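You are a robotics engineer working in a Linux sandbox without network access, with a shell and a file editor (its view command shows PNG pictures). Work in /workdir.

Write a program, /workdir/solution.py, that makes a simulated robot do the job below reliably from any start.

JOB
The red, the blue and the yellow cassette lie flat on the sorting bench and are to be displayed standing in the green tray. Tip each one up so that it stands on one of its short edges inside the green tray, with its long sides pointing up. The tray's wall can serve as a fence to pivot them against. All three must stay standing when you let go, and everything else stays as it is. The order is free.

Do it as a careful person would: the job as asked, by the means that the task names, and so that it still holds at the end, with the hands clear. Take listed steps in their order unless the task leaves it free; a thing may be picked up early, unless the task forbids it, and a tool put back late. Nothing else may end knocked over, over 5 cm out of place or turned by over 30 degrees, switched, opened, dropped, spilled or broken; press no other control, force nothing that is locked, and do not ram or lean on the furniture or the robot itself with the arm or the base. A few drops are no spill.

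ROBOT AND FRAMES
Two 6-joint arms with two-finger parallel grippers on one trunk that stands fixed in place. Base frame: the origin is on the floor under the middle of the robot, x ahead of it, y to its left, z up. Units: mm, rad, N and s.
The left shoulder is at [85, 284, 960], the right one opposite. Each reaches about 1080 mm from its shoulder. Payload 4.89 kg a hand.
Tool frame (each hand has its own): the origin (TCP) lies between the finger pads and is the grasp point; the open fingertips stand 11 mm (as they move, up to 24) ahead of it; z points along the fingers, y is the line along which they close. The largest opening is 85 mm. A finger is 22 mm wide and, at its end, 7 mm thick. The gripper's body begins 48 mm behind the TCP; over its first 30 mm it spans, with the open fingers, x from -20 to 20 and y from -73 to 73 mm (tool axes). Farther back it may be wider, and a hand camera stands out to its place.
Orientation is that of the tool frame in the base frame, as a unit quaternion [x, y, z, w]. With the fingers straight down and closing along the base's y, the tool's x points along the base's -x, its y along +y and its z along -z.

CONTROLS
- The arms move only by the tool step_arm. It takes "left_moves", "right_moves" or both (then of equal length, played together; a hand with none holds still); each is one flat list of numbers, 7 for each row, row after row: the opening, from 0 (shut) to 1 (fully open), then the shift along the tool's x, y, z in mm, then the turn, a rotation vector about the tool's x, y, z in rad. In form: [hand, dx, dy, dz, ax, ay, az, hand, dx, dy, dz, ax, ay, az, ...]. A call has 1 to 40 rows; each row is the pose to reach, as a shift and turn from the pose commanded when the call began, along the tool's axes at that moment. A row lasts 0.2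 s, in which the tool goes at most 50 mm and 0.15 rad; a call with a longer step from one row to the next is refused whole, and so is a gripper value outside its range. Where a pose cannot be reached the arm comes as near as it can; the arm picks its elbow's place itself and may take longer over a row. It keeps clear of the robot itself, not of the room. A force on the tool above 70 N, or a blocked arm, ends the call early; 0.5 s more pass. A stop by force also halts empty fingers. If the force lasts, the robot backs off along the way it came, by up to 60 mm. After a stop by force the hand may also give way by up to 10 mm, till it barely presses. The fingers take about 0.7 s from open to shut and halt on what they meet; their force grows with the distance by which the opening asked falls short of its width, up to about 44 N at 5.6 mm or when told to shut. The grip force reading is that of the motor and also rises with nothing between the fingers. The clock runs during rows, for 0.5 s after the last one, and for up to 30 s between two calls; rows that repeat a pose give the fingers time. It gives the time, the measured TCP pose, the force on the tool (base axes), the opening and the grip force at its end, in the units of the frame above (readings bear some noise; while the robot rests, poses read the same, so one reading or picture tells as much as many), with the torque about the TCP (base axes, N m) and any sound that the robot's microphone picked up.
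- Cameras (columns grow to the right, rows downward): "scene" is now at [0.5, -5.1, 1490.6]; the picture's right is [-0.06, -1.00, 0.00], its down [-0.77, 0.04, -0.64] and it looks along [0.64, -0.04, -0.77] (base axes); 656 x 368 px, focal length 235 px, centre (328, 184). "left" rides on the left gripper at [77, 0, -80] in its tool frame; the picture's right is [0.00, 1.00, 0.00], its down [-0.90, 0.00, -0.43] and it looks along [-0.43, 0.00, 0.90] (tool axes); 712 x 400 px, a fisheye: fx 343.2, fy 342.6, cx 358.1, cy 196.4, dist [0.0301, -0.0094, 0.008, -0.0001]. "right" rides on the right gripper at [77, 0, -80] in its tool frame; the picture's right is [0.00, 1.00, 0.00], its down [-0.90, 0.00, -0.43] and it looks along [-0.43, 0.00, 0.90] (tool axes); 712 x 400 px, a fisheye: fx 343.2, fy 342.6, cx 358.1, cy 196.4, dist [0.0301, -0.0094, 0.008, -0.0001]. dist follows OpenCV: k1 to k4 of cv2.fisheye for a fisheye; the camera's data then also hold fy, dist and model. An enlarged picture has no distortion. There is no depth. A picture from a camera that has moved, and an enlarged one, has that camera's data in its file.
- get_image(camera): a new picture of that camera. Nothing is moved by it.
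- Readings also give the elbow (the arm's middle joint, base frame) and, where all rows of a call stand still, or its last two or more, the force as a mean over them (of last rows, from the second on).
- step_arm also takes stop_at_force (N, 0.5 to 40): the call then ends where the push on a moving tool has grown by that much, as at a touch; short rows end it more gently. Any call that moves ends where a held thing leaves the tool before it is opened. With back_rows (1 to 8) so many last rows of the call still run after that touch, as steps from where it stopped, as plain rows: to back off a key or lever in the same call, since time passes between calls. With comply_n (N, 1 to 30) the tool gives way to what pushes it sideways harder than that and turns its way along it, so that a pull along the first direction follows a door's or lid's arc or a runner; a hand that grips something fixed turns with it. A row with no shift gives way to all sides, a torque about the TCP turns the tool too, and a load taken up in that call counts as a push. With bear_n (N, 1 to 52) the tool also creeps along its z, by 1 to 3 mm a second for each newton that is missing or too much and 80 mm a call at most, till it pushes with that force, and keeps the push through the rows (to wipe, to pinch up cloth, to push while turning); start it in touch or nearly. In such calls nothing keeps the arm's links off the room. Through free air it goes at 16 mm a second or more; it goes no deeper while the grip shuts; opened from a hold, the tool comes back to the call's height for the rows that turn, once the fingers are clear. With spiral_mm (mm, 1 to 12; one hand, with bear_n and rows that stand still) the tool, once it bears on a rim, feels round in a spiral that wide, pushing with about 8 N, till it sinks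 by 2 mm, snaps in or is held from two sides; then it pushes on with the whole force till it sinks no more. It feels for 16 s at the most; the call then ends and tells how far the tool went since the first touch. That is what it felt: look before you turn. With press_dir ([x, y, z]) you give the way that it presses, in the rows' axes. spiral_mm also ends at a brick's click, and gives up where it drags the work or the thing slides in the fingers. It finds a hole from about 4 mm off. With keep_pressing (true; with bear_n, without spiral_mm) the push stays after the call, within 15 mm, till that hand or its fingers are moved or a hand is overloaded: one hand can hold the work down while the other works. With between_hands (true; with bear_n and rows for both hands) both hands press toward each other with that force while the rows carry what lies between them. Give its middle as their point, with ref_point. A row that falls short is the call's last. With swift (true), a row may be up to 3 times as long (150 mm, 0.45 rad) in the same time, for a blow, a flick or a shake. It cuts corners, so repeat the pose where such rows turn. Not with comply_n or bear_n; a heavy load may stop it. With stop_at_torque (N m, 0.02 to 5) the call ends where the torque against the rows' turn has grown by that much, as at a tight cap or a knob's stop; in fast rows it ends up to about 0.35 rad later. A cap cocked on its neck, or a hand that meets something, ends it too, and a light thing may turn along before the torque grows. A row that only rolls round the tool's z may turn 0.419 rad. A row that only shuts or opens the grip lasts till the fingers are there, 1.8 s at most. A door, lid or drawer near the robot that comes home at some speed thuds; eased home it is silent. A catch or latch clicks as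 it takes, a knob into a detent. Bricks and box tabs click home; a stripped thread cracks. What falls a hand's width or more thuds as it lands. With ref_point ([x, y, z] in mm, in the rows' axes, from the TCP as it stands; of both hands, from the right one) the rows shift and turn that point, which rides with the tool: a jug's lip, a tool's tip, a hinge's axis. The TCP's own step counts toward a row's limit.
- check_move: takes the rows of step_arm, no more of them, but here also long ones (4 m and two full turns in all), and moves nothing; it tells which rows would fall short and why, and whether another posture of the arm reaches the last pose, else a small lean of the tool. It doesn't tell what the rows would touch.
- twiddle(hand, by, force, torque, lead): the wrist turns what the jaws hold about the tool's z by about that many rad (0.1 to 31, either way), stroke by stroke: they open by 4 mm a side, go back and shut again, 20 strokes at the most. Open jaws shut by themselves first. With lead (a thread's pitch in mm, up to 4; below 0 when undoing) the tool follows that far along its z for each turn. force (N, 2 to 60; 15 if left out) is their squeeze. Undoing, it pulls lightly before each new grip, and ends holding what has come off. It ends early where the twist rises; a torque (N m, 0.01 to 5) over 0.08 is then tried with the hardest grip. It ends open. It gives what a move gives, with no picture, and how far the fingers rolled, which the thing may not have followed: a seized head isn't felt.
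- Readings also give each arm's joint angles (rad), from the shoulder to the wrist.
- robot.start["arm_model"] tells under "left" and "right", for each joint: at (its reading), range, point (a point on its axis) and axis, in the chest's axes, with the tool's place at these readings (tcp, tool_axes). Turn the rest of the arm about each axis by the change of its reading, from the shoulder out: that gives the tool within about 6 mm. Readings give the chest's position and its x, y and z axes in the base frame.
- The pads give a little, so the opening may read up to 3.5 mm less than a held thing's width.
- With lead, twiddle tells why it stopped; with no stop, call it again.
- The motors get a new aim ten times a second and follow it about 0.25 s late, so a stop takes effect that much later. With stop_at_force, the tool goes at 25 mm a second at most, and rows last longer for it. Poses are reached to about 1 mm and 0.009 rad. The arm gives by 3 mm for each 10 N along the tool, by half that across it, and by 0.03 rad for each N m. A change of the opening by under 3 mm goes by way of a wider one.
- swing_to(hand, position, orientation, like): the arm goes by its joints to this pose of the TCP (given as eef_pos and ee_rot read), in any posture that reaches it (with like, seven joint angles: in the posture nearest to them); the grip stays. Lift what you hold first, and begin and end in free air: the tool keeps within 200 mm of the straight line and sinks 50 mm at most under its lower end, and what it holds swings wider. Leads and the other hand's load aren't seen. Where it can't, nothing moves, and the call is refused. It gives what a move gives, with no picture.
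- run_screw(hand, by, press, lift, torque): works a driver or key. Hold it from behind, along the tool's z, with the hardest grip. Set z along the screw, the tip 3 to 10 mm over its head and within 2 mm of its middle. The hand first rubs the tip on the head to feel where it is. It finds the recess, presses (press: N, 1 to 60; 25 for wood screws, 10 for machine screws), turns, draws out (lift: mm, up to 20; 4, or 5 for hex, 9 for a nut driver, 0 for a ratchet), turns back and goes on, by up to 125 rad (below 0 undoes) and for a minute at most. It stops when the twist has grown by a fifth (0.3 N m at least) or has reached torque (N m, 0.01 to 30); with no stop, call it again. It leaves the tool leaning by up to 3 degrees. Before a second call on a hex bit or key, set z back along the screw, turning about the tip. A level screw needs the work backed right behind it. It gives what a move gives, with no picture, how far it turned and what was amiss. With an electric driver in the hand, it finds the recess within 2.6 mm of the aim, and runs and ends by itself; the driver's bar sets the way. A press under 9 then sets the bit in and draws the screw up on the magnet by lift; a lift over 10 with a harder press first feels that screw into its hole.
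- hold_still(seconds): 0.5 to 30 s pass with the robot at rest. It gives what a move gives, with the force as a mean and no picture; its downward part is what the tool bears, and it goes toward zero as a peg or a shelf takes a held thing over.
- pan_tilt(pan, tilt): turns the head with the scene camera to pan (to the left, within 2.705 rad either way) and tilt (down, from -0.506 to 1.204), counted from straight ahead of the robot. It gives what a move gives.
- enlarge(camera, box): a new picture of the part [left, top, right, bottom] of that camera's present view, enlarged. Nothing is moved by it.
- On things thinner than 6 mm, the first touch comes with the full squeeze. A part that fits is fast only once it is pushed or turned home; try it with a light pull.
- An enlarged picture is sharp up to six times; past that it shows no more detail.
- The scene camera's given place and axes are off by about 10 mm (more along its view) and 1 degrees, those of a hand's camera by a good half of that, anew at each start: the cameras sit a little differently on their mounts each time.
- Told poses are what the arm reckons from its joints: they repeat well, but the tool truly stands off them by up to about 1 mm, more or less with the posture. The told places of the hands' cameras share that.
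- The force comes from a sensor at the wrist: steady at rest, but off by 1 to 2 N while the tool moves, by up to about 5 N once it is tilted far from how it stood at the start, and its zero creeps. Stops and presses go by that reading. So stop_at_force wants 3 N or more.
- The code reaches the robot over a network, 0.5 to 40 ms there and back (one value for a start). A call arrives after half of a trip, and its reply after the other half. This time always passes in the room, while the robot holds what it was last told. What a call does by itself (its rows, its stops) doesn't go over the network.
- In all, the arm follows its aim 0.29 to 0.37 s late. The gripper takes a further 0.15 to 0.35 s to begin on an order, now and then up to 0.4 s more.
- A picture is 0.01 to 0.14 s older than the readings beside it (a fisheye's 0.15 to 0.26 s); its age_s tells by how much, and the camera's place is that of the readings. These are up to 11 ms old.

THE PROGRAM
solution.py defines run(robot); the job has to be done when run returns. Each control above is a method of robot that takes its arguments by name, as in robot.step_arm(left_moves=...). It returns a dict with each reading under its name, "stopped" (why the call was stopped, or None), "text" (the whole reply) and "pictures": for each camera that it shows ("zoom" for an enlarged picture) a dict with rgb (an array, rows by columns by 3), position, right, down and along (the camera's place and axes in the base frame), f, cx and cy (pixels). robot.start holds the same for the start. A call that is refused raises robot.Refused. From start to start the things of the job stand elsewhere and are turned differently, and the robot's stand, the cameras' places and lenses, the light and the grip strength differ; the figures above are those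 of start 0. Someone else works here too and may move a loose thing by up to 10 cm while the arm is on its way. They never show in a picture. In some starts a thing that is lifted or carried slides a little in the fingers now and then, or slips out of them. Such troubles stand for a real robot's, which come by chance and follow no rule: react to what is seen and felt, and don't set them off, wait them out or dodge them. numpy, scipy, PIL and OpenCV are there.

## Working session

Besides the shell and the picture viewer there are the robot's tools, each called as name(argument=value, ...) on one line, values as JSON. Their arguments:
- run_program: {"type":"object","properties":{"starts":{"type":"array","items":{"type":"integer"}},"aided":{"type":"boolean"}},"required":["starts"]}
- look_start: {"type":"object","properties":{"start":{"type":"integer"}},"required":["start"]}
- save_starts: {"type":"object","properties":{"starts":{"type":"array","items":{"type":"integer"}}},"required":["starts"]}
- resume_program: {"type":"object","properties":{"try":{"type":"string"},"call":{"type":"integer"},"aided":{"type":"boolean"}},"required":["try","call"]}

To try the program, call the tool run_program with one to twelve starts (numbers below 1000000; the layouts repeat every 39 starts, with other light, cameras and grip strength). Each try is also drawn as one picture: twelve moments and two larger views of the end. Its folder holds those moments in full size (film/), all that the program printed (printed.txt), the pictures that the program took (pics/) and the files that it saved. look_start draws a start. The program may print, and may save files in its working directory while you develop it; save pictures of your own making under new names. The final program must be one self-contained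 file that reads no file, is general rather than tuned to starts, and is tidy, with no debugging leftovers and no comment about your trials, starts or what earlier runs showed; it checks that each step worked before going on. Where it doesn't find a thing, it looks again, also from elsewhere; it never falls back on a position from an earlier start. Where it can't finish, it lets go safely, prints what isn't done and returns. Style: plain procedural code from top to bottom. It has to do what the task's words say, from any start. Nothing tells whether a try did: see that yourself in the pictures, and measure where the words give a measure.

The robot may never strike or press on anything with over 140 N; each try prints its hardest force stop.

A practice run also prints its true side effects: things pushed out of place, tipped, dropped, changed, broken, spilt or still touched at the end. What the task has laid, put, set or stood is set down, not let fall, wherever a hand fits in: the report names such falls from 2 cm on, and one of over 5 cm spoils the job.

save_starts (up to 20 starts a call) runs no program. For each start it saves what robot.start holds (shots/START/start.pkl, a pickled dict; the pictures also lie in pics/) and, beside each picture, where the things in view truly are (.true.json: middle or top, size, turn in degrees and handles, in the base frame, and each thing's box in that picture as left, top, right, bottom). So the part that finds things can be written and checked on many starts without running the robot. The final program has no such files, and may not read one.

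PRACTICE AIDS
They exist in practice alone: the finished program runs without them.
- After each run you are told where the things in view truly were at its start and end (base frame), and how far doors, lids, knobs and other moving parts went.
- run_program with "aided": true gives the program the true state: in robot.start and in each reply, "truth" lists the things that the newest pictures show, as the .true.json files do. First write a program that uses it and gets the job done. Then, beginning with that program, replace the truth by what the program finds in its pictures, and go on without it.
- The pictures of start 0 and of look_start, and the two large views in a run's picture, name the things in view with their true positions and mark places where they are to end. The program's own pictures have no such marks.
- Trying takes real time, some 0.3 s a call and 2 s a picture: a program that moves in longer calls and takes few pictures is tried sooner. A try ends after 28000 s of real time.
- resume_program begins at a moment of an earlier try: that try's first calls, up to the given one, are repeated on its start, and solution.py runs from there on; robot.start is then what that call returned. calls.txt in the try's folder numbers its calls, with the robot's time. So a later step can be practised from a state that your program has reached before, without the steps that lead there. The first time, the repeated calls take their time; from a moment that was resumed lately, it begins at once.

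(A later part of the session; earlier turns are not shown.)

```bash
cd /workdir && ls && wc -l src/*.py fr.py && cat b.sh && cat src/p1.py
```

```text
b.sh
e1.py
e2.py
e3.py
e4.py
fr.py
kin.py
lg.py
mont.py
mot.py
pics
runs
sh.py
shots
solution.py
src
src_old1
st1.py
start0
t1.py
t10.py
t11.py
t12.py
t13.py
t14.py
t15.py
t16.py
t17.py
t18.py
t19.py
t2.py
t20.py
t21.py
t22.py
t3.py
t4.py
t5.py
t6.py
t7.py
t7b.py
t8.py
t9.py
tbl.py
v
vis.py
x1.py
x2.py
x3.py
x4.py
x5.py
x6.py
  101 src/dev.py
   92 src/p1.py
  352 src/p2.py
  357 src/p3.py
  393 src/p4.py
   48 fr.py
 1343 total
cat src/p1.py src/p2.py src/p3.py src/p4.py > solution.py
[ "$1" = dev ] && cat src/dev.py >> solution.py
python3 -c "import ast;ast.parse(open('solution.py').read())" && wc -l solution.py
"""Stand the three cassettes on a short edge in the green tray.

The hand cameras survey the bench for the cassettes, the tray and the height of everything else.
A cassette is gripped across its width, near one end, with a leaning hand, turned upright and set
down in the tray. One that lies out of reach or hemmed in is first slid to a better place under
the fingertips. Units: mm, rad, N. Poses are 4 x 4 matrices in the base frame.
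"""
import itertools
import re
from types import SimpleNamespace

import cv2
import numpy as np
from scipy import fft, ndimage, optimize
from scipy.sparse import csgraph, csr_matrix
from scipy.spatial.transform import Rotation, Slerp

BENCH = 800.0
TRAY_FLOOR = BENCH + 4
TRAY = np.array([113.4, 103.4, 25.0])      # half sizes at the rim
CASSETTE = np.array([50.0, 32.0, 6.0])     # half sizes; z points out of the label
COLOURS = ("red", "yellow", "blue")
SIDE = {"left": 1, "right": -1}
OPEN = 85.0
CAMERA = np.array([77.0, 0.0, -80.0])      # in the tool frame
OVER_RIM = 70.0                            # a cassette comes in this high over the tray's floor
UP = np.array([0.0, 0.0, 1.0])
GRID_ORIGIN, GRID_CELL, GRID_SHAPE = np.array([380.0, -800.0, BENCH]), 4.0, (240, 400, 72)


# ---------------------------------------------------------------- geometry

def frame(position=(0, 0, 0), turn=(0, 0, 0)):
    """Pose from a position and a rotation vector or matrix."""
    pose = np.eye(4)
    turn = np.asarray(turn, float)
    pose[:3, :3] = turn if turn.ndim == 2 else cv2.Rodrigues(turn)[0]
    pose[:3, 3] = position
    return pose


def inverse(pose):
    return np.linalg.inv(pose)


def apply(pose, points):
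    return np.asarray(points, float) @ pose[:3, :3].T + pose[:3, 3]


def shifted(pose, by):
    return frame(by) @ pose


def yaw_of(pose):
    return np.arctan2(pose[1, 0], pose[0, 0])


def turn_between(a, b):
    """Rotation vector from pose a to pose b, in a's axes."""
    return Rotation.from_matrix(a[:3, :3].T @ b[:3, :3]).as_rotvec()


def gap_between(a, b):
    """Distance and angle between two poses."""
    return np.linalg.norm(a[:3, 3] - b[:3, 3]), np.linalg.norm(turn_between(a, b))


def differ(a, b, length, angle):
    return np.any(np.greater(gap_between(a, b), (length, angle)))


def hand_pose(position, yaw, lean):
    """Fingers down, the camera's side toward yaw and lifted by lean."""
    return frame(position, UP * yaw) @ frame(turn=(0, -lean, 0)) @ frame(turn=(np.pi, 0, 0))


def fingertip(opening):
    """How far the fingertips stand ahead of the TCP."""
    return np.sqrt(57.5 ** 2 - (37 - (OPEN - opening) / 2) ** 2) - 33


def gripper_balls(opening):
    """The hand as balls (x, y, z, radius) in the tool frame; the first 16 are the finger pads."""
    tip, half = fingertip(opening), opening / 2
    balls = [(x, s * (half + 3.5), tip - z, 6) for z in (6, 15, 24, 33) for x in (-5, 5) for s in (-1, 1)]
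    for s in (-1, 1):
        balls += [(0, s * (half + 14), tip - 47, 17), (0, s * (half / 2 + 35), -58, 18),
                  (0, s * 55, -76, 19), (0, s * 20, -68, 24)]
    balls += [(82, -6, -94, 20), (82, 6, -94, 20), (55, 0, -110, 12), (-43, 0, -95, 23)]
    balls += [(0, 0, z, 39) for z in (-118, -145, -175, -205)] + [(0, 0, -242, 44), (0, 0, -270, 42)]
    return np.array(balls, float)
```

```bash
cd /workdir && cat src/p2.py
```

```text
# ---------------------------------------------------------------- pictures

def make_view(picture, hand, tool, opening, mount):
    """A hand camera's picture with its channels and a mask of what the fingers leave free."""
    told = frame(picture["position"], np.column_stack([picture[k] for k in ("right", "down", "along")]))
    rgb = np.ascontiguousarray(picture["rgb"])
    soft = cv2.GaussianBlur(rgb.astype(np.float32), (0, 0), 0.7)
    green = (soft[..., 1] - np.maximum(soft[..., 0], soft[..., 2])) / (soft.max(-1) + 25)
    view = dict(picture, rgb=rgb, hand=hand, tool=tool, told=told, pose=told @ mount, screens=[],
                channels=np.dstack([soft.max(-1), soft.min(-1), 20 + 900 * np.clip(green, 0, 0.2)]))
    free = np.zeros(rgb.shape[:2], np.uint8)
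    free[3:-3, 3:-3] = 1
    rows, columns = np.indices(free.shape)
    free[np.hypot(columns - view["cx"], rows - view["cy"]) > 1.1 * view["f"]] = 0
    balls = gripper_balls(opening)[:24]
    centres = apply(tool, balls[:, :3])
    reach = np.linalg.norm(centres - view["pose"][:3, 3], axis=1)
    for (u, v), radius in zip(project(view, centres), view["f"] * (balls[:, 3] + 6) / reach):
        cv2.circle(free, (int(u), int(v)), int(radius), 0, -1)
    view["free"] = free
    return view


def project(view, points, camera=None):
    """Pixel of each point in a fisheye view, whose camera may be given another pose."""
    camera = view["pose"] if camera is None else camera
    x, y, z = np.moveaxis((points - camera[:3, 3]) @ camera[:3, :3], -1, 0)
    r = np.hypot(x, y) + 1e-9
    t = np.arctan2(r, z)
    k = view["dist"]
    scale = t * (1 + t ** 2 * (k[0] + t ** 2 * (k[1] + t ** 2 * (k[2] + t ** 2 * k[3])))) / r
    return np.stack([view["cx"] + view["f"] * x * scale, view["cy"] + view["fy"] * y * scale], -1) - 0.5


def sample(image, pixels):
    grid = pixels.astype(np.float32).reshape(-1, pixels.shape[-2], 2)
    values = cv2.remap(image, grid, None, cv2.INTER_LINEAR)
    return values.reshape(pixels.shape[:-1] + image.shape[2:])


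def screened(view, points):
    """Which points lie behind the view's screens, which are boxes (pose, half sizes)."""
    hidden = np.zeros(len(points), bool)
    for pose, half in view["screens"]:
        eye, local = apply(inverse(pose), view["pose"][:3, 3]), apply(inverse(pose), points)
        shares = np.sort([(side * half - eye) / (local - eye + 1e-9) for side in (-1, 1)], axis=0)
        enter, leave = shares[0].max(1), shares[1].min(1)
        hidden |= (0 < enter) & (enter < leave) & (leave < 1)
    return hidden


# ---------------------------------------------------------------- edge models
# A model has a row (x, y, z, nx, ny, channel) for each edge point; n points to the darker side.
# Channels: 0 brightest colour, 1 whiteness, 2 greenness.

def rectangle_edges(half_x, low, high, step, channel):
    rows = []
    for x in np.linspace(-half_x, half_x, int(2 * half_x / step) + 2)[1:-1]:
        rows += [(x, low, 0, 0, -1, channel), (x, high, 0, 0, 1, channel)]
    for y in np.linspace(low, high, int((high - low) / step) + 2)[1:-1]:
        rows += [(-half_x, y, 0, -1, 0, channel), (half_x, y, 0, 1, 0, channel)]
    return np.array(rows, float)


def label_edges():
    """Coloured label, white title strip, black window and its two white hubs."""
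    rows = [*rectangle_edges(45.4, -14.5, 27.5, 4, 0), *rectangle_edges(42.6, 14.0, 25.7, 4, 1)]
    for x in np.linspace(-14, 14, 9):
        rows += [(x, -7.0, 0, 0, 1, 0), (x, 8.7, 0, 0, -1, 0)]
    for angle in np.arange(0.5, 12) * np.pi / 6:
        c, s = np.cos(angle), np.sin(angle)
        rows += [(x + 5.9 * c, 0.9 + 5.9 * s, 0, c, s, 1) for x in (-21.6, 21.6)]
        rows.append((22.4 * np.sign(c) + 7.9 * c, 0.9 + 7.9 * s, 0, -c, -s, 0))
    return np.array(rows) + (0, 0, CASSETTE[2], 0, 0, 0)


LABEL = label_edges()
SHELL = rectangle_edges(CASSETTE[0] - 0.4, 0.3 - CASSETTE[1], CASSETTE[1] - 0.3, 3, 0) * (1, 1, 1, -1, -1, 1)
RIM = rectangle_edges(TRAY[0], -TRAY[1], TRAY[1], 10, 2) + (0, 0, TRAY[2], 0, 0, 0)


def edges_of(kind, pose, view):
    """The edges that a view can show of the "tray", or of a cassette's "label" or "shell"."""
    eye = apply(inverse(pose), view["pose"][:3, 3])
    if kind == "tray":
        return RIM[((eye[:2] - RIM[:, :2]) * RIM[:, 3:5]).sum(1) < 0]
    if kind == "label":
        return LABEL
    side_shows = ((eye[:2] - SHELL[:, :2]) * SHELL[:, 3:5]).sum(1) < 0
    return SHELL + np.outer(np.where(side_shows, -1, 1) * np.sign(eye[2]), (0, 0, CASSETTE[2] - 1, 0, 0, 0))


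def seek_edges(view, pose, edges, reach):
    """Search across each model edge, up to reach pixels either way, for a step from light to dark."""
    across = np.column_stack([edges[:, 3:5], np.zeros(len(edges))])
    at = project(view, apply(pose, edges[:, :3]))
    tangent = project(view, apply(pose, edges[:, :3] + np.cross(UP, across))) - at
    normal = tangent[:, ::-1] * (1, -1) / (np.linalg.norm(tangent, axis=1, keepdims=True) + 1e-9)
    normal *= np.sign(((project(view, apply(pose, edges[:, :3] + across)) - at) * normal).sum(1))[:, None]
    steps = np.arange(-reach - 1.5, reach + 1.6, 0.5)
    line = at[:, None] + steps[:, None] * normal[:, None]
    index = np.arange(len(edges))
    profile = sample(view["channels"], line)[index, :, edges[:, 5].astype(int)]
    fall = profile[:, :-4] - profile[:, 4:]
    best = 1 + np.argmax((fall * np.exp(-0.5 * (steps[2:-2] / reach) ** 2))[:, 1:-1], axis=1)
    before, peak, after = fall[index, best - 1], fall[index, best], fall[index, best + 1]
    offset = steps[best + 2] + 0.25 * np.clip((after - before) / np.maximum(2 * peak - before - after, 1e-6), -1, 1)
    shown = (sample(view["free"], line).min(1) > 0) & ~screened(view, apply(pose, edges[:, :3]))
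    found = shown & (peak > 5 + 0.06 * profile[index, best]) & (peak >= np.maximum(before, after))
    return at + offset[:, None] * normal, normal, offset, shown, found


def support(view, kind, pose):
    """Share of the model in view, and the share of that which lies on edges in the picture."""
    _, _, offset, shown, found = seek_edges(view, pose, edges_of(kind, pose, view), 3)
    return shown.mean(), (found & (abs(offset) < (2.5 if kind == "tray" else 1.3))).sum() / max(shown.sum(), 1)


def fit_edges(sightings, spread, reaches):
    """Fit numbers x, each expected within its spread of zero, so that the models lie on the edges.

    sightings(x) lists (view, kind of model, its pose).
    """
    spread = np.asarray(spread, float)
    x = np.zeros(len(spread))
    for reach in reaches:
        matches = []
        for view, kind, pose in sightings(x):
            edges = edges_of(kind, pose, view)
            pixel, normal, _, _, found = seek_edges(view, pose, edges, reach)
            matches.append((edges[found, :3], pixel[found], normal[found]))

        def misfit(numbers):
            return np.concatenate([((project(view, apply(pose, points)) - pixel) * normal).sum(1)
                                   for (view, _, pose), (points, pixel, normal) in zip(sightings(numbers), matches)])

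        error = misfit(x)
        slope = np.column_stack([(misfit(x + step) - error) * 1e3 for step in np.diag(spread * 1e-3)])
        change = np.zeros(len(x))
        for scale in np.geomspace(reach, max(0.2 * reach, 0.6), 5):
            weighted = slope.T / (1 + ((error + slope @ change) / scale) ** 2) ** 2
            change = -np.linalg.solve(weighted @ slope + np.eye(len(x)), weighted @ error + x / spread)
        x = x + change * spread
    return x


def slid(pose, x):
    """The pose moved over a level surface by x = (dx, dy, turn about its middle)."""
    return frame(pose[:3, 3] + (x[0], x[1], 0), UP * x[2]) @ frame(turn=pose[:3, :3])


def fit_tray(views, pose, reaches):
    """The tray's pose on the bench, and the share of its rim that shows there. The rim may seem a little off in height."""
    def sightings(x):
        return [(view, "tray", shifted(slid(pose, x), x[3] * UP)) for view in views]

    x = fit_edges(sightings, (10, 10, 0.2, 3), reaches)
    return slid(pose, x), np.mean([support(*sighting)[1] for sighting in sightings(x)])


def fit_free(views, kinds, pose, spread, reaches):
    """A cassette's pose with all six freedoms; spread is for shifts along and turns about its axes."""
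    x = fit_edges(lambda x: itertools.product(views, kinds, [pose @ frame(x[:3], x[3:])]), spread, reaches)
    return pose @ frame(x[:3], x[3:])


# ---------------------------------------------------------------- finding things

def lying(x, y, yaw, level):
    return frame((x, y, level + CASSETTE[2]), UP * yaw)


def match_plane(view, edges, plane, count, size=288):
    """The best poses of an edge model that lies in a plane, judged by the directions of gradients."""
    cell = 2.5
    x, y = np.meshgrid(*[(np.arange(size) - size / 2) * cell] * 2, indexing="ij")
    pixels = project(view, apply(plane, np.dstack([x, y, np.full_like(x, edges[0, 2])])))
    free = cv2.erode(sample(view["free"], pixels), np.ones((3, 3)))
    flat = cv2.GaussianBlur(sample(view["channels"], pixels), (0, 0), 0.7)
    spectra = []
    for channel in (0, 1):
        gx, gy = np.gradient(flat[..., channel])
        field = -(gx + 1j * gy) * free / (np.hypot(gx, gy) + 2 + 0.04 * flat[..., channel])
        spectra.append(fft.fft2(field.astype(np.complex64)))
    turns = np.radians(np.arange(0, 360, 5))
    scores = []
    for turn in turns:
        cells = (edges[:, 0] + 1j * edges[:, 1]) * np.exp(1j * turn) / cell
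        normals = (edges[:, 3] + 1j * edges[:, 4]) * np.exp(1j * turn)
        model = np.zeros((2, size, size), np.complex64)
        np.add.at(model, (edges[:, 5].astype(int), np.rint(cells.real).astype(int), np.rint(cells.imag).astype(int)),
                  normals / len(edges))
        scores.append(fft.ifft2((np.array(spectra) * fft.fft2(model).conj()).sum(0)).real)
    best, which = np.max(scores, 0), np.argmax(scores, 0)
    peaks = np.argwhere(best == ndimage.maximum_filter(best, 17))
    peaks = sorted(map(tuple, peaks), key=lambda p: -best[p])[:count]
    return [plane @ frame((x[p], y[p], 0), UP * turns[which[p]]) for p in peaks if best[p] > 0.25]


def label_colour(view, pose):
    """Name of the label's colour, measured against its white strip."""
    along = np.linspace(-40, 40, 21)
    paint, white = (sample(view["rgb"], project(view, apply(pose, [(x, y, CASSETTE[2]) for x in along]))) + 1.0
                    for y in (-11, 24))
    paint = np.log(paint / np.percentile(white, 70, axis=0))
    paint = (paint - paint.mean(1, keepdims=True)).mean(0)
    hues = np.array([(0.82, -0.41, -0.41), (0.45, 0.36, -0.81), (-0.7, 0.0, 0.7)])
    return COLOURS[np.argmax(hues @ paint)]


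def find_lying(views, kind):
    """Lying cassettes, by "label" or by "shell", each as the list of its sightings (view, pose), surest first."""
    edges, least = (LABEL, 0.55) if kind == "label" else (SHELL + (0, 0, CASSETTE[2], 0, 0, 0), 0.7)
    groups = []
    for view in views:
        eye, along = view["pose"][:3, 3], view["pose"][:3, 2]
        middle = eye + along * (eye[2] - BENCH) / max(-along[2], 0.5)
        for pose in match_plane(view, edges, lying(middle[0], middle[1], 0, BENCH), 4):
            pose = fit_free([view], [kind], pose, (5, 5, 6, 0.02, 0.02, 0.1), (4, 4, 3, 2, 2))
            shown, share = support(view, kind, pose)
            if shown > 0.7 and share > least:
                group = next((g for g in groups if gap_between(g[-1][1], pose)[0] < 30), None)
                if group is None:
                    groups.append(group := [])
                group.append((view, pose))
    return sorted(groups, key=len, reverse=True)


def find_tray(views, near=None):
    """The tray's pose, searched round near or else round the largest green patch; None if unsure."""
    if near is None:
        x, y = np.mgrid[350:1300:8.0, -800:800:8.0]
        pixels = [project(v, np.dstack([x, y, np.full_like(x, BENCH + 30)])) for v in views]
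        free = [sample(v["free"], p) for v, p in zip(views, pixels)]
        green = sum(f * (sample(v["channels"], p)[..., 2] > 110) for v, p, f in zip(views, pixels, free))
        patch = ndimage.uniform_filter(green / (np.sum(free, 0) + 0.5), 25)
        peak = np.unravel_index(np.argmax(patch), patch.shape)
        near, span, yaws = frame((x[peak], y[peak], BENCH + TRAY[2])), 48, np.arange(0, 180, 6)
    else:
        span, yaws = 120, np.arange(-36, 37, 6)
    views = [v for v in views if support(v, "tray", near)[0] > 0.2]
    if not views:
        return None
    shifts = np.array(list(itertools.product(np.arange(-span, span + 1, 12.0), repeat=2))) @ np.eye(2, 3)
    guesses = []
    for yaw in np.radians(yaws):
        pose = slid(near, (0, 0, yaw))
        score = 0
        for view in views:
            edges = edges_of("tray", pose, view)[::2]
            for inset, sign in ((-9, 1), (9, -1)):
                points = apply(pose, edges[:, :3] + inset * edges[:, 3:5] @ np.eye(2, 3))
                pixels = project(view, points + shifts[:, None])
                green = sample(view["channels"], pixels)[..., 2] > 80
                score = score + sign * ((green - 0.5) * sample(view["free"], pixels)).sum(1)
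        guesses.append((score.max(), shifted(pose, shifts[np.argmax(score)])))
    guess = max(guesses, key=lambda g: g[0])[1]
    pose, share = max((fit_tray(views, slid(guess, (0, 0, turn)), (14, 10, 6, 4, 3)) for turn in (0, np.pi / 2)),
                      key=lambda fit: fit[1])
    return pose if share > 0.5 else None


def calibrate(groups):
    """How each hand camera sits on its mount, from lying cassettes that were seen from many sides."""
    corners = np.array([(x, y, CASSETTE[2]) for x in (-40, 40) for y in (-14, 26)])
    places = [lying(*group[0][1][:2, 3], yaw_of(group[0][1]), BENCH) for group in groups]
    seen = [[project(view, apply(pose, corners)) for view, pose in group] for group in groups]

    def mounts(x):
        return {hand: frame(5 * x[6 * i:6 * i + 3], 0.007 * x[6 * i + 3:6 * i + 6]) for i, hand in enumerate(SIDE)}

    def misfit(x):
        mount, errors = mounts(x), [x[:12]]
        for i, group in enumerate(groups):
            points = apply(slid(places[i], x[12 + 3 * i:15 + 3 * i]), corners)
            errors += [(project(view, points, view["told"] @ mount[view["hand"]]) - pixels).ravel()
                       for (view, _), pixels in zip(group, seen[i])]
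        return np.concatenate(errors)

    return mounts(optimize.least_squares(misfit, np.zeros(12 + 3 * len(groups)), loss="soft_l1", f_scale=1.5).x)


# ---------------------------------------------------------------- heights

def stereo(first, second):
    """Depths from two views of like height, in a made-up camera that looks straight down."""
    size, focal = 640, 260.0
    eye = first["pose"][:3, 3]
    base = second["pose"][:3, 3] - eye
    length = np.linalg.norm(base)
    right = base / length
    along = (right * right[2] - UP) / np.sqrt(1 - right[2] ** 2)
    camera = frame(eye, np.column_stack([right, np.cross(along, right), along]))
    u, v = np.meshgrid(*[(np.arange(size) - size / 2) / focal] * 2)
    rays = np.dstack([u, v, np.ones_like(u)]) @ camera[:3, :3].T
    least, count = int(focal * length / (eye[2] - BENCH)) - 8, 112
    images, masks = [], []
    for view in (first, second):
        pixels = project(view, view["pose"][:3, 3] + rays)
        images.append(cv2.copyMakeBorder(sample(view["rgb"], pixels), 0, 0, least + count, 0, cv2.BORDER_CONSTANT))
        masks.append(sample(view["free"], pixels) > 0)
    matcher = cv2.StereoSGBM_create(least, count, 5, P1=600, P2=4800, disp12MaxDiff=1, uniquenessRatio=10,
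                                    speckleWindowSize=60, speckleRange=1, mode=cv2.STEREO_SGBM_MODE_HH)
    shift = matcher.compute(*images)[:, least + count:] / 16.0
    rows, columns = np.indices(shift.shape)
    good = (shift >= least) & masks[0] & masks[1][rows, np.maximum(columns - shift, 0).astype(int)]
    good &= masks[1][rows, np.maximum(columns - least - 8, 0)]
    over_bench = (shift - focal * length * rays[..., 2] / (BENCH - eye[2]))[good]
    terms, tilt = np.dstack([u, v, np.ones_like(u)]), np.zeros(3)
    for band in (3, 2, 1, 0.6):
        on_bench = abs(over_bench - terms[good] @ tilt) < band
        tilt = np.linalg.lstsq(terms[good][on_bench], over_bench[on_bench], rcond=None)[0]
    depth = focal * length / np.maximum(shift - terms @ tilt, 1)
    return dict(camera=camera, focal=focal, depth=np.where(good, depth, np.nan).astype(np.float32),
                points=(eye + rays * depth[..., None])[good])


def raised_points(pairs):
    """Points above the bench that another pair confirms, and that no more pairs see through than confirm."""
    points = np.vstack([p["points"][p["points"][:, 2] > BENCH + 6] for p in pairs])
    agree, against = np.zeros((2, len(points)))
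    for pair in pairs:
        local = apply(inverse(pair["camera"]), points)
        size = len(pair["depth"])
        u, v = np.clip(np.rint(local[:, :2] / local[:, 2:] * pair["focal"] + size / 2), 0, size - 1).astype(int).T
        beyond = pair["depth"][v, u] - local[:, 2]
        agree += abs(beyond) < 5
        against += beyond > 7
    return points[(agree >= 2) & (agree > against)]


def height_map(points):
    """Top of what stands on each cell of the bench, over the bench."""
    cells = np.rint((points[:, :2] - GRID_ORIGIN[:2]) / GRID_CELL).astype(int)
    inside = np.all((cells >= 0) & (cells < GRID_SHAPE[:2]), axis=1)
    heights, counts = np.zeros((2, *GRID_SHAPE[:2]))
    np.maximum.at(heights, tuple(cells[inside].T), points[inside, 2] - BENCH)
    np.add.at(counts, tuple(cells[inside].T), 1)
    heights[counts < 3] = 0
    return ndimage.rank_filter(heights, -4, size=3)


def bench_map(pairs):
    """Cells that lie on the bench and not at its edge."""
    points = np.vstack([p["points"][abs(p["points"][:, 2] - BENCH) < 3] for p in pairs])
    edges = [origin + GRID_CELL * (np.arange(n + 1) - 0.5) for origin, n in zip(GRID_ORIGIN, GRID_SHAPE[:2])]
    seen = ndimage.binary_opening(np.histogram2d(points[:, 0], points[:, 1], edges)[0] >= 3, np.ones((7, 7)))
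    bench = np.zeros(GRID_SHAPE[:2], np.uint8)
    cv2.fillConvexPoly(bench, cv2.convexHull(np.argwhere(seen)[:, ::-1].astype(np.int32)), 1)
    return ndimage.binary_erosion(bench, iterations=5)
```

```bash
cd /workdir && cat src/p3.py
```

```text
# ---------------------------------------------------------------- the arms

UPPER_ARM, FOREARM, WRIST_OFFSET, WRIST_LINK, HAND_LENGTH = 425.0, 392.0, 134.0, 100.0, 242.0
JOINT_LOW = np.array([-2.9, -1.6, 0.0, -1.1, 0.5, -2.95])
JOINT_HIGH = np.array([2.9, 1.9, 2.7, 4.6, 2.52, 2.95])


def dot(a, b):
    return (a * b).sum(-1)


def arm_chain(hand, joints):
    """Tool poses, and balls round the forearm and wrist, for arrays of joint angles."""
    s, q = SIDE[hand], joints[..., None]
    ahead = np.cos(q[..., 0, :]) * (1, 0, 0) - s * np.sin(q[..., 0, :]) * (0, 1, 0)
    across = np.cross(UP, ahead)
    upper, fore, link = (ahead * np.sin(a) + UP * np.cos(a) for a in (
        q[..., 1, :], q[..., 1, :] + q[..., 2, :], q[..., 1, :] + q[..., 2, :] - q[..., 3, :] + np.pi / 2))
    elbow = (60, 420 * s, 960) + UPPER_ARM * upper
    first = elbow + FOREARM * fore
    second = first - s * WRIST_OFFSET * across
    z = np.cross(across, link) * np.sin(q[..., 4, :]) - s * across * np.cos(q[..., 4, :])
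    x = s * np.cross(z, link) * np.sin(q[..., 5, :]) - link * np.cos(q[..., 5, :])
    poses = np.zeros(joints.shape[:-1] + (4, 4))
    poses[..., :3, :] = np.stack([x, np.cross(z, x), z, second + WRIST_LINK * link + HAND_LENGTH * z], -1)
    poses[..., 3, 3] = 1
    centres = [first - length * fore for length in (0, 60, 120, 190)]
    centres += [first + s * 20 * across, (first + second) / 2, second - 25 * link, second + 35 * link]
    return poses, np.stack(centres, -2)


def arm_joints(hand, poses):
    """Joint angles for arrays of tool poses, and the slack in mm: below zero, out of reach."""
    s, x, z = SIDE[hand], poses[..., :3, 0], poses[..., :3, 2]
    wrist = poses[..., :3, 3] - HAND_LENGTH * z - (60, 420 * s, 960)
    radius = np.maximum(np.hypot(wrist[..., 0], wrist[..., 1]), WRIST_OFFSET)
    heading = np.arctan2(wrist[..., 1], wrist[..., 0]) + s * np.arcsin(WRIST_OFFSET / radius)
    ahead = np.stack([np.cos(heading), np.sin(heading), 0 * heading], -1)
    across = np.cross(UP, ahead)
    link = np.cross(z, across)
    sine = np.linalg.norm(link, axis=-1) + 1e-9
    link /= sine[..., None]
    out, high = dot(wrist - WRIST_LINK * link, ahead), (wrist - WRIST_LINK * link)[..., 2]
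    span = np.hypot(out, high)
    elbow = np.arccos(np.clip((span ** 2 - UPPER_ARM ** 2 - FOREARM ** 2) / (2 * UPPER_ARM * FOREARM), -1, 1))
    shoulder = np.arctan2(out, high) - np.arctan2(FOREARM * np.sin(elbow), UPPER_ARM + FOREARM * np.cos(elbow))
    joints = np.stack([-s * heading, shoulder, elbow, shoulder + elbow + np.arctan2(link[..., 2], dot(link, ahead)),
                       np.arctan2(sine, -s * dot(z, across)),
                       s * np.arctan2(dot(x, np.cross(z, link)), -dot(x, link))], -1)
    in_range = 100 * np.minimum(joints - JOINT_LOW, JOINT_HIGH - joints).min(-1)
    own_side = np.minimum(wrist[..., 0] - 220, s * wrist[..., 1] + 620)
    return joints, np.min([UPPER_ARM + FOREARM - 7 - span, in_range, own_side], axis=0)


# ---------------------------------------------------------------- room to move

CASSETTE_BALLS = np.array([(x, y, 0, 6) for x in np.linspace(-45, 45, 6) for y in np.linspace(-27, 27, 4)])


def ball_centres(poses, balls):
    return np.einsum("...ij,bj->...bi", poses[..., :3, :3], balls[:, :3]) + poses[..., None, :3, 3]


def grid_cells(points):
    cells = np.rint((points - GRID_ORIGIN) / GRID_CELL).astype(int)
    return tuple(np.moveaxis(np.clip(cells, 0, np.array(GRID_SHAPE) - 1), -1, 0))


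def box_distance(points, pose, half):
    outside = abs(apply(inverse(pose), points)) - half
    return np.linalg.norm(np.maximum(outside, 0), axis=-1) + np.minimum(outside.max(-1), 0)


def distance_field(heights, boxes):
    """Distance from each grid point to the clutter, leaving out the boxes (pose, half sizes) and thin specks."""
    cells = np.argwhere(GRID_CELL * np.arange(GRID_SHAPE[2]) < heights[..., None])
    for pose, half in boxes:
        cells = cells[box_distance(GRID_ORIGIN + GRID_CELL * cells, pose, half) > 11]
    solid = np.zeros(GRID_SHAPE, bool)
    solid[tuple(cells.T)] = True
    wide, bulky = (ndimage.binary_opening(solid.any(2), np.ones((size, size))) for size in (2, 6))
    solid &= np.where(heights < 15, bulky, wide)[..., None]
    return (ndimage.distance_transform_edt(~solid) * GRID_CELL).astype(np.float32)


def distance(job, points, without):
    """Distance from points to the clutter, the tray's walls and all cassettes but one."""
    local = abs(apply(inverse(job.tray), points)) - TRAY
    rim = np.hypot(*np.moveaxis(np.maximum(local[..., :2], 0), -1, 0)) + np.minimum(local[..., :2].max(-1), 0)
    wall = np.hypot(np.maximum(abs(rim + 3.7) - 3.7, 0), np.maximum(local[..., 2], 0))
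    nearest = np.minimum(job.field[grid_cells(points)] + np.maximum(points[..., 2] - BENCH - 284, 0), wall)
    for colour, pose in job.cassettes.items():
        if colour != without:
            nearest = np.minimum(nearest, box_distance(points, pose, CASSETTE))
    return nearest


def cassette_room(job, poses, colour):
    return distance(job, ball_centres(poses, CASSETTE_BALLS), colour).min(-1) - CASSETTE[2]


def arm_room(job, hand, poses, opening, colour=None):
    """Free room round the hand and arm at these tool poses; under -20 where out of reach."""
    joints, slack = arm_joints(hand, poses)
    for posture in job.blocked[hand]:
        slack = np.minimum(slack, 100 * (abs(joints - posture).max(-1) - 0.1))
    room = slack - 20
    within = slack >= 0
    balls = gripper_balls(opening)
    arm = arm_chain(hand, joints[within])[1]
    centres = np.concatenate([ball_centres(poses[within], balls), arm], -2)
    radii = np.concatenate([balls[:, 3], np.full(arm.shape[-2], 54.0)])
    over_bench = centres[..., 2] - BENCH + np.where(np.arange(len(radii)) < 16, 25, 0)
    room[within] = np.maximum((np.minimum(distance(job, centres, colour), over_bench) - radii).min(-1), -20)
    return room


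# ---------------------------------------------------------------- plans

def raised(hand, pose, by):
    """The tool pose lifted, and drawn toward the shoulder as far as the arm's reach calls for."""
    inward = (60, 420 * SIDE[hand], pose[2, 3]) - pose[:3, 3]
    options = np.array([shifted(pose, by * UP + share * inward) for share in np.linspace(0, 0.3, 31)])
    return options[np.argmax(arm_joints(hand, options)[1] >= 3)]


def plan_path(job, hand, goal):
    """Poses of the empty hand along the lowest way through joint space that keeps clear, and its room."""
    start = tool_pose(job, hand)
    best = None, -np.inf, None
    for height in (0, 930, 970, 1010, 1060, 1120):
        lifted = [raised(hand, pose, height - pose[2, 3]) for pose in (start, goal) if pose[2, 3] < height]
        stops = arm_joints(hand, np.array([start, *lifted, goal]))[0]
        poses = arm_chain(hand, np.vstack([np.linspace(a, b, 60) for a, b in zip(stops, stops[1:])]))[0]
        room = np.minimum(arm_room(job, hand, poses, job.opening[hand]), poses[:, 2, 3] - BENCH - 60)
        from_ends = np.minimum(*(np.linalg.norm(poses[:, :3, 3] - p[:3, 3], axis=1) for p in (start, goal)))
        spare = (room - np.minimum(min(room[0], room[-1]) - 4 + 0.2 * from_ends, 28)).min()
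        if spare > best[1]:
            best = poses, spare, room.min()
        if spare >= 0:
            break
    return best[0], best[2]


def tip_pose(x, height, yaw, lean, opening):
    """The leaning hand whose fingertips' lowest edge is at (x, 0, height)."""
    return hand_pose((x, 0, height), yaw, lean) @ frame((11 * np.sign(lean), 0, -fingertip(opening)))


def grasp_choices(leans, insets):
    """Tool poses in a cassette's frame that grip it across its width, by end, and a cost for each."""
    ways = list(itertools.product(leans, insets))
    choices = [[frame(turn=UP * end) @ tip_pose(-inset, 1.3 - CASSETTE[2], 0, np.radians(lean), 2 * CASSETTE[1])
                for lean, inset in ways] for end in (0, np.pi)]
    return np.array(choices), np.array([0.4 * abs(lean - 45) + 0.25 * abs(inset - 24) for lean, inset in ways])


def hover_over(tools):
    """The tool drawn back and up."""
    hover = tools.copy()
    hover[..., :3, 3] += 45 * UP - 25 * tools[..., :3, 2]
    return hover


def grasp_room(job, hand, tools, colour):
    return np.minimum(arm_room(job, hand, tools, OPEN, colour), arm_room(job, hand, hover_over(tools), OPEN, colour))


def gripped(held):
    """Where the closing fingers put a cassette: square to them and midway between them."""
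    y = np.array([0.0, np.sign(held[1, 1]), 0.0])
    z = held[:3, 2] * (1, 0, 1) / np.hypot(held[0, 2], held[2, 2])
    return frame(held[:3, 3] * (1, 0, 1), np.column_stack([np.cross(y, z), y, z]))


def facing_hand(held):
    """The half turn, if any, that points a held cassette's x to its free end and its z to the hand."""
    x, _, z = np.sign(apply(inverse(held), (0, 0, -100)))
    return np.diag([-x, -x * z, z, 1])


def tipped(held, edge, heading, pitch):
    """Poses of a held cassette that is tipped up by pitch about the lower edge of its free end."""
    edge, heading, pitch = np.reshape(edge, (-1, 3)), np.ravel(heading), np.ravel(pitch)
    poses = np.tile(np.eye(4), (len(edge), 1, 1))
    poses[:, :3, :3] = Rotation.from_euler("ZY", np.column_stack([heading, pitch])).as_matrix()
    poses[:, :3, 3] = edge
    return poses @ frame(CASSETTE * (-1, 0, 1)) @ facing_hand(held)


def tipping(held, pose):
    """The edge, heading and pitch that tipped() takes to come closest to a pose."""
    pose = pose @ facing_hand(held)
    return apply(pose, CASSETTE * (1, 0, -1)), np.arctan2(-pose[0, 1], pose[1, 1]), np.arctan2(-pose[2, 0], pose[2, 2])


def in_tray(job, pose):
    return np.all(abs(apply(inverse(job.tray), pose[:3, 3]))[:2] < TRAY[:2] - 5)


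def stands_in_tray(job, pose):
    return abs(pose[2, 0]) > np.cos(0.2) and abs(pose[2, 3] - TRAY_FLOOR - CASSETTE[0]) < 12 and in_tray(job, pose)


def plan_stand(job, hand, held, colour):
    """The best place to stand a held cassette, and its room. The tray fills from the back."""
    done = sum(stands_in_tray(job, pose) for other, pose in job.cassettes.items() if other != colour)
    away = (yaw_of(job.tray) + np.pi / 4) % (np.pi / 2) - np.pi / 4
    places, costs = [], []
    for turn in np.radians(np.arange(-180, 180, 15)):
        stand = tipped(held, TRAY_FLOOR * UP, away + np.pi + turn, np.pi / 2)[0]
        for x, y in itertools.product(np.linspace(-72, 72, 9), np.linspace(-72, 72, 9)):
            places.append(stand.copy())
            places[-1][:2, 3] = job.tray[:2, 3] + (x * np.cos(away) - y * np.sin(away), x * np.sin(away) + y * np.cos(away))
            costs.append(0.25 * abs(x - 54 + 54 * done) + 0.08 * abs(y - 36 * (-1) ** done) + 8 * abs(turn))
    places = np.array(places)
    tools = places @ inverse(held)
    room = np.minimum(grasp_room(job, hand, tools, colour), cassette_room(job, places, colour) - 5)
    room = np.minimum(room, arm_room(job, hand, shifted(tools, OVER_RIM * UP), OPEN, colour))
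    best = np.argmax(np.minimum(room, 20) + 3 * np.minimum(room, 8) - costs)
    return places[best], room[best]


def plan_carry(job, hand, colour, held, start, goal):
    """Tool poses that take a held cassette from start to upright at goal, their least room and their cost.

    The pads barely overlap a flat cassette, so it is tipped up as early and as low as reach and room allow.
    The search runs over the distance gone, the height, the pitch and the heading.
    """
    (edge, heading, pitch), (last_edge, last_heading, _) = tipping(held, start), tipping(held, goal)
    turn = (last_heading - heading) % (2 * np.pi)
    shares = np.linspace(0, 1, int(np.linalg.norm(last_edge[:2] - edge[:2]) / 35) + 2)
    heights = np.union1d(edge[2] + 1.5, last_edge[2] + np.array([-50, -25, 0, 28, 58, 90]))
    pitches = np.linspace(pitch, np.pi / 2, int(abs(np.pi / 2 - pitch) / 0.265) + 2)
    turns = [np.linspace(a, b, int((b - a) / 0.38) + 1, endpoint=False) for a, b in ((0, turn), (turn, 2 * np.pi))]
    share, height, pitch, heading = np.meshgrid(shares, heights, pitches, heading + np.hstack(turns), indexing="ij")
    edges = edge + share[..., None] * (last_edge - edge)
    edges[..., 2] = height
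    poses = tipped(held, edges, heading, pitch)
    tools = poses @ inverse(held)
    nodes = np.arange(len(poses)).reshape(share.shape)

    lowest = poses[:, 2, 3] - abs(poses[:, 2, :3]) @ CASSETTE - BENCH
    on_the_spot = np.isin(nodes, nodes[0, ..., 0]).ravel()
    room = np.minimum(arm_room(job, hand, tools, 2 * CASSETTE[1], colour), cassette_room(job, poses, colour))
    room = np.minimum(room, np.where(on_the_spot & (lowest > -1), 30, 2 * lowest + 8))
    below = poses[:, :3, 3] * (1, 1, 0) + (BENCH + 8) * UP
    over_things = np.minimum(distance(job, below, colour), box_distance(below, job.tray, TRAY)) < 45
    risk = (0.1 + np.cos(pitch.ravel()) ** 2) * (1 + np.maximum(lowest, 0) / 40 * (1 + 2 * over_things))
    cost = risk + 0.01 * np.maximum(24 - room, 0) ** 2 + np.maximum(7 - room, 0) ** 2

    here, there = [], []
    for step in itertools.product((-1, 0, 1), repeat=4):
        if step > (0, 0, 0, 0):
            inside = tuple(slice(max(-d, 0), n - max(d, 0)) for d, n in zip(step[:3], nodes.shape))
            here.append(nodes[inside].ravel())
            there.append(np.roll(nodes, np.negative(step), (0, 1, 2, 3))[inside].ravel())
    here, there = np.hstack(here), np.hstack(there)
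    wrist = arm_joints(hand, tools)[0][:, 5]
    seconds = 0.02 + np.hypot(np.linalg.norm(tools[here, :3, 3] - tools[there, :3, 3], axis=1) / 175,
                              np.linalg.norm(tools[here, :3, :3] - tools[there, :3, :3], axis=(1, 2)))
    weights = seconds * (cost[here] + cost[there]) / 2 + 1e5 * (abs(wrist[here] - wrist[there]) > 2)
    first = nodes[0, np.searchsorted(heights, edge[2] + 1.5), 0, 0]
    totals, before = csgraph.dijkstra(csr_matrix((weights, (here, there)), (len(poses),) * 2), False, first, True)
    way = [nodes[-1, np.searchsorted(heights, last_edge[2]), -1, len(turns[0])]]
    while way[-1] != first:
        way.append(before[way[-1]])
    return tools[way[::-1]], room[way[:-1]].min(), totals[way[0]]


def plan_grasp(job, colour):
    """The hand and tool pose that serve best for the grasp, the carry and the tray, and the least room of these."""
    pose = job.cassettes[colour]
    choices, costs = grasp_choices((25, 30, 35, 40, 45, 50), (15, 24, 31))
    options = []
    for hand, tools in itertools.product(SIDE, pose @ choices):
        room = grasp_room(job, hand, tools, colour)
        score = np.minimum(room, 20) + 3 * np.minimum(room, 8) - costs + 0.01 * SIDE[hand] * pose[1, 3]
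        for failed_hand, failed in job.failed:
            score -= 15 * (failed_hand == hand) * (abs(tools - failed)[:, :3].max((1, 2)) < 8)
        best = np.argmax(score)
        options.append((score[best], hand, tools[best], room[best]))
    best = (-np.inf, None, None, None)
    for score, hand, tool, room in sorted(options, key=lambda option: -option[0]):
        if score > best[0] and room > -5:
            held = inverse(tool) @ pose
            place, at_place = plan_stand(job, hand, held, colour)
            _, on_the_way, cost = plan_carry(job, hand, colour, held, pose, shifted(place, OVER_RIM * UP))
            score -= 0.5 * max(15 - at_place, 0) + 3 * max(8 - at_place, 0) + 1.5 * cost
            room = min(room, at_place + 4, on_the_way + 4)
        elif best[1]:
            continue
        if score > best[0]:
            best = score, hand, tool, room
    return best[1:]


def slide_ways(job, colour):
    """Straight and bowed ways along which a lying cassette can slide, the turn on each, and what each gains."""
    pose = job.cassettes[colour]
    steps, share = np.arange(-150, 151, 25), np.linspace(0, 1, 9)[:, None]
    moves = np.array([share * (x, y, turn) + bow * share * (1 - share) * (-y, x, 0) for x in steps for y in steps
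                      for turn in np.radians(np.arange(-60, 61, 15)) for bow in (0, -0.6, 0.6)
                      if np.hypot(x, y) <= 150 and (not bow or np.hypot(x, y) > 60)])
    ways = np.zeros(moves.shape[:2] + (4, 4)) + pose
    ways[..., :2, 3] += moves[..., :2]
    ways[..., :3, :3] = (Rotation.from_rotvec(moves.reshape(-1, 3) * UP).as_matrix() @ pose[:3, :3]).reshape(-1, 9, 3, 3)
    room = cassette_room(job, ways, colour)
    on_bench = job.bench[grid_cells(ball_centres(ways[:, -1], CASSETTE_BALLS))[:2]].all(-1)
    stays = ~moves.any((1, 2))
    free = stays | on_bench & (room.min(1) >= np.minimum(room[:, 0] - 2, 8))
    moves, ways, room = moves[free], ways[free], room[free]
    choices, costs = grasp_choices((30, 38, 45), (24,))
    gain = np.max([np.minimum(grasp_room(job, hand, ways[:, -1, None, None] @ choices, colour), 25) - costs
                   for hand in SIDE], axis=(0, 2, 3))
    gain -= 3 * np.maximum(12 - cassette_room(job, shifted(ways[:, -1], 30 * UP), colour), 0)
    length = np.linalg.norm(np.diff(moves[..., :2], axis=1), axis=2).sum(1)
    effort = 0.04 * length + 2 * abs(moves[:, -1, 2]) + 0.2 * np.maximum(20 - room[:, 3:].min(1), 0)
    return ways, moves[:, -1, 2], gain - gain[stays[free]] - effort


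def press_choices(opening, spots):
    """Tool poses in a lying cassette's frame that have both fingertips on its upper face."""
    presses = np.array([frame((*spot, 0)) @ tip_pose(0, CASSETTE[2], np.radians(yaw), np.radians(lean), opening)
                        for spot in spots for yaw in range(0, 360, 10) for lean in (-40, -30, -12, 12, 25, 35, 45, 52)])
    middle = presses[:, :3, 3] + fingertip(opening) * presses[:, :3, 2]
    middle -= 11 * np.sign(presses[:, 2, :1]) * presses[:, :3, 0]
    spread = abs(presses[:, :2, 1]) * (opening / 2 + 3.5)
    return presses[np.all(abs(middle[:, :2]) + spread < CASSETTE[:2] - 6, axis=1)]


def plan_slide(job, colour):
    """A stroke that leaves a cassette easier to grasp: hand, opening, tool poses, its end pose; or None.

    Only widely set fingertips can turn it.
    """
    ways, turns, gains = slide_ways(job, colour)
    best, best_score = None, 2
    for opening, along in ((70, [0]), (20, [0, -15, 15, -28, 28])):
        presses = press_choices(opening, [(x, 0) for x in along] + [(0, -12), (0, 12)])
        for hand in SIDE:
            tools = ways[0, 0] @ presses
            usable = presses[np.minimum(*(arm_room(job, hand, t, opening, colour) for t in (tools, hover_over(tools)))) > 6]
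            for i in np.argsort(-gains):
                if gains[i] <= best_score or not len(usable):
                    break
                if turns[i] and opening < 70:
                    continue
                strokes = ways[i] @ usable[:, None]
                with_lift = np.concatenate([strokes, hover_over(strokes[:, -1:])], 1)
                room = arm_room(job, hand, with_lift, opening, colour).min(1)
                score = gains[i] - 0.6 * np.maximum(22 - room, 0) - 0.05 * np.linalg.norm(usable[:, :2, 3], axis=1)
                k = np.argmax(np.where(room > 6, score, -np.inf))
                if room[k] > 6 and score[k] > best_score:
                    best, best_score = (hand, opening, strokes[k], ways[i, -1]), score[k]
    return best
```

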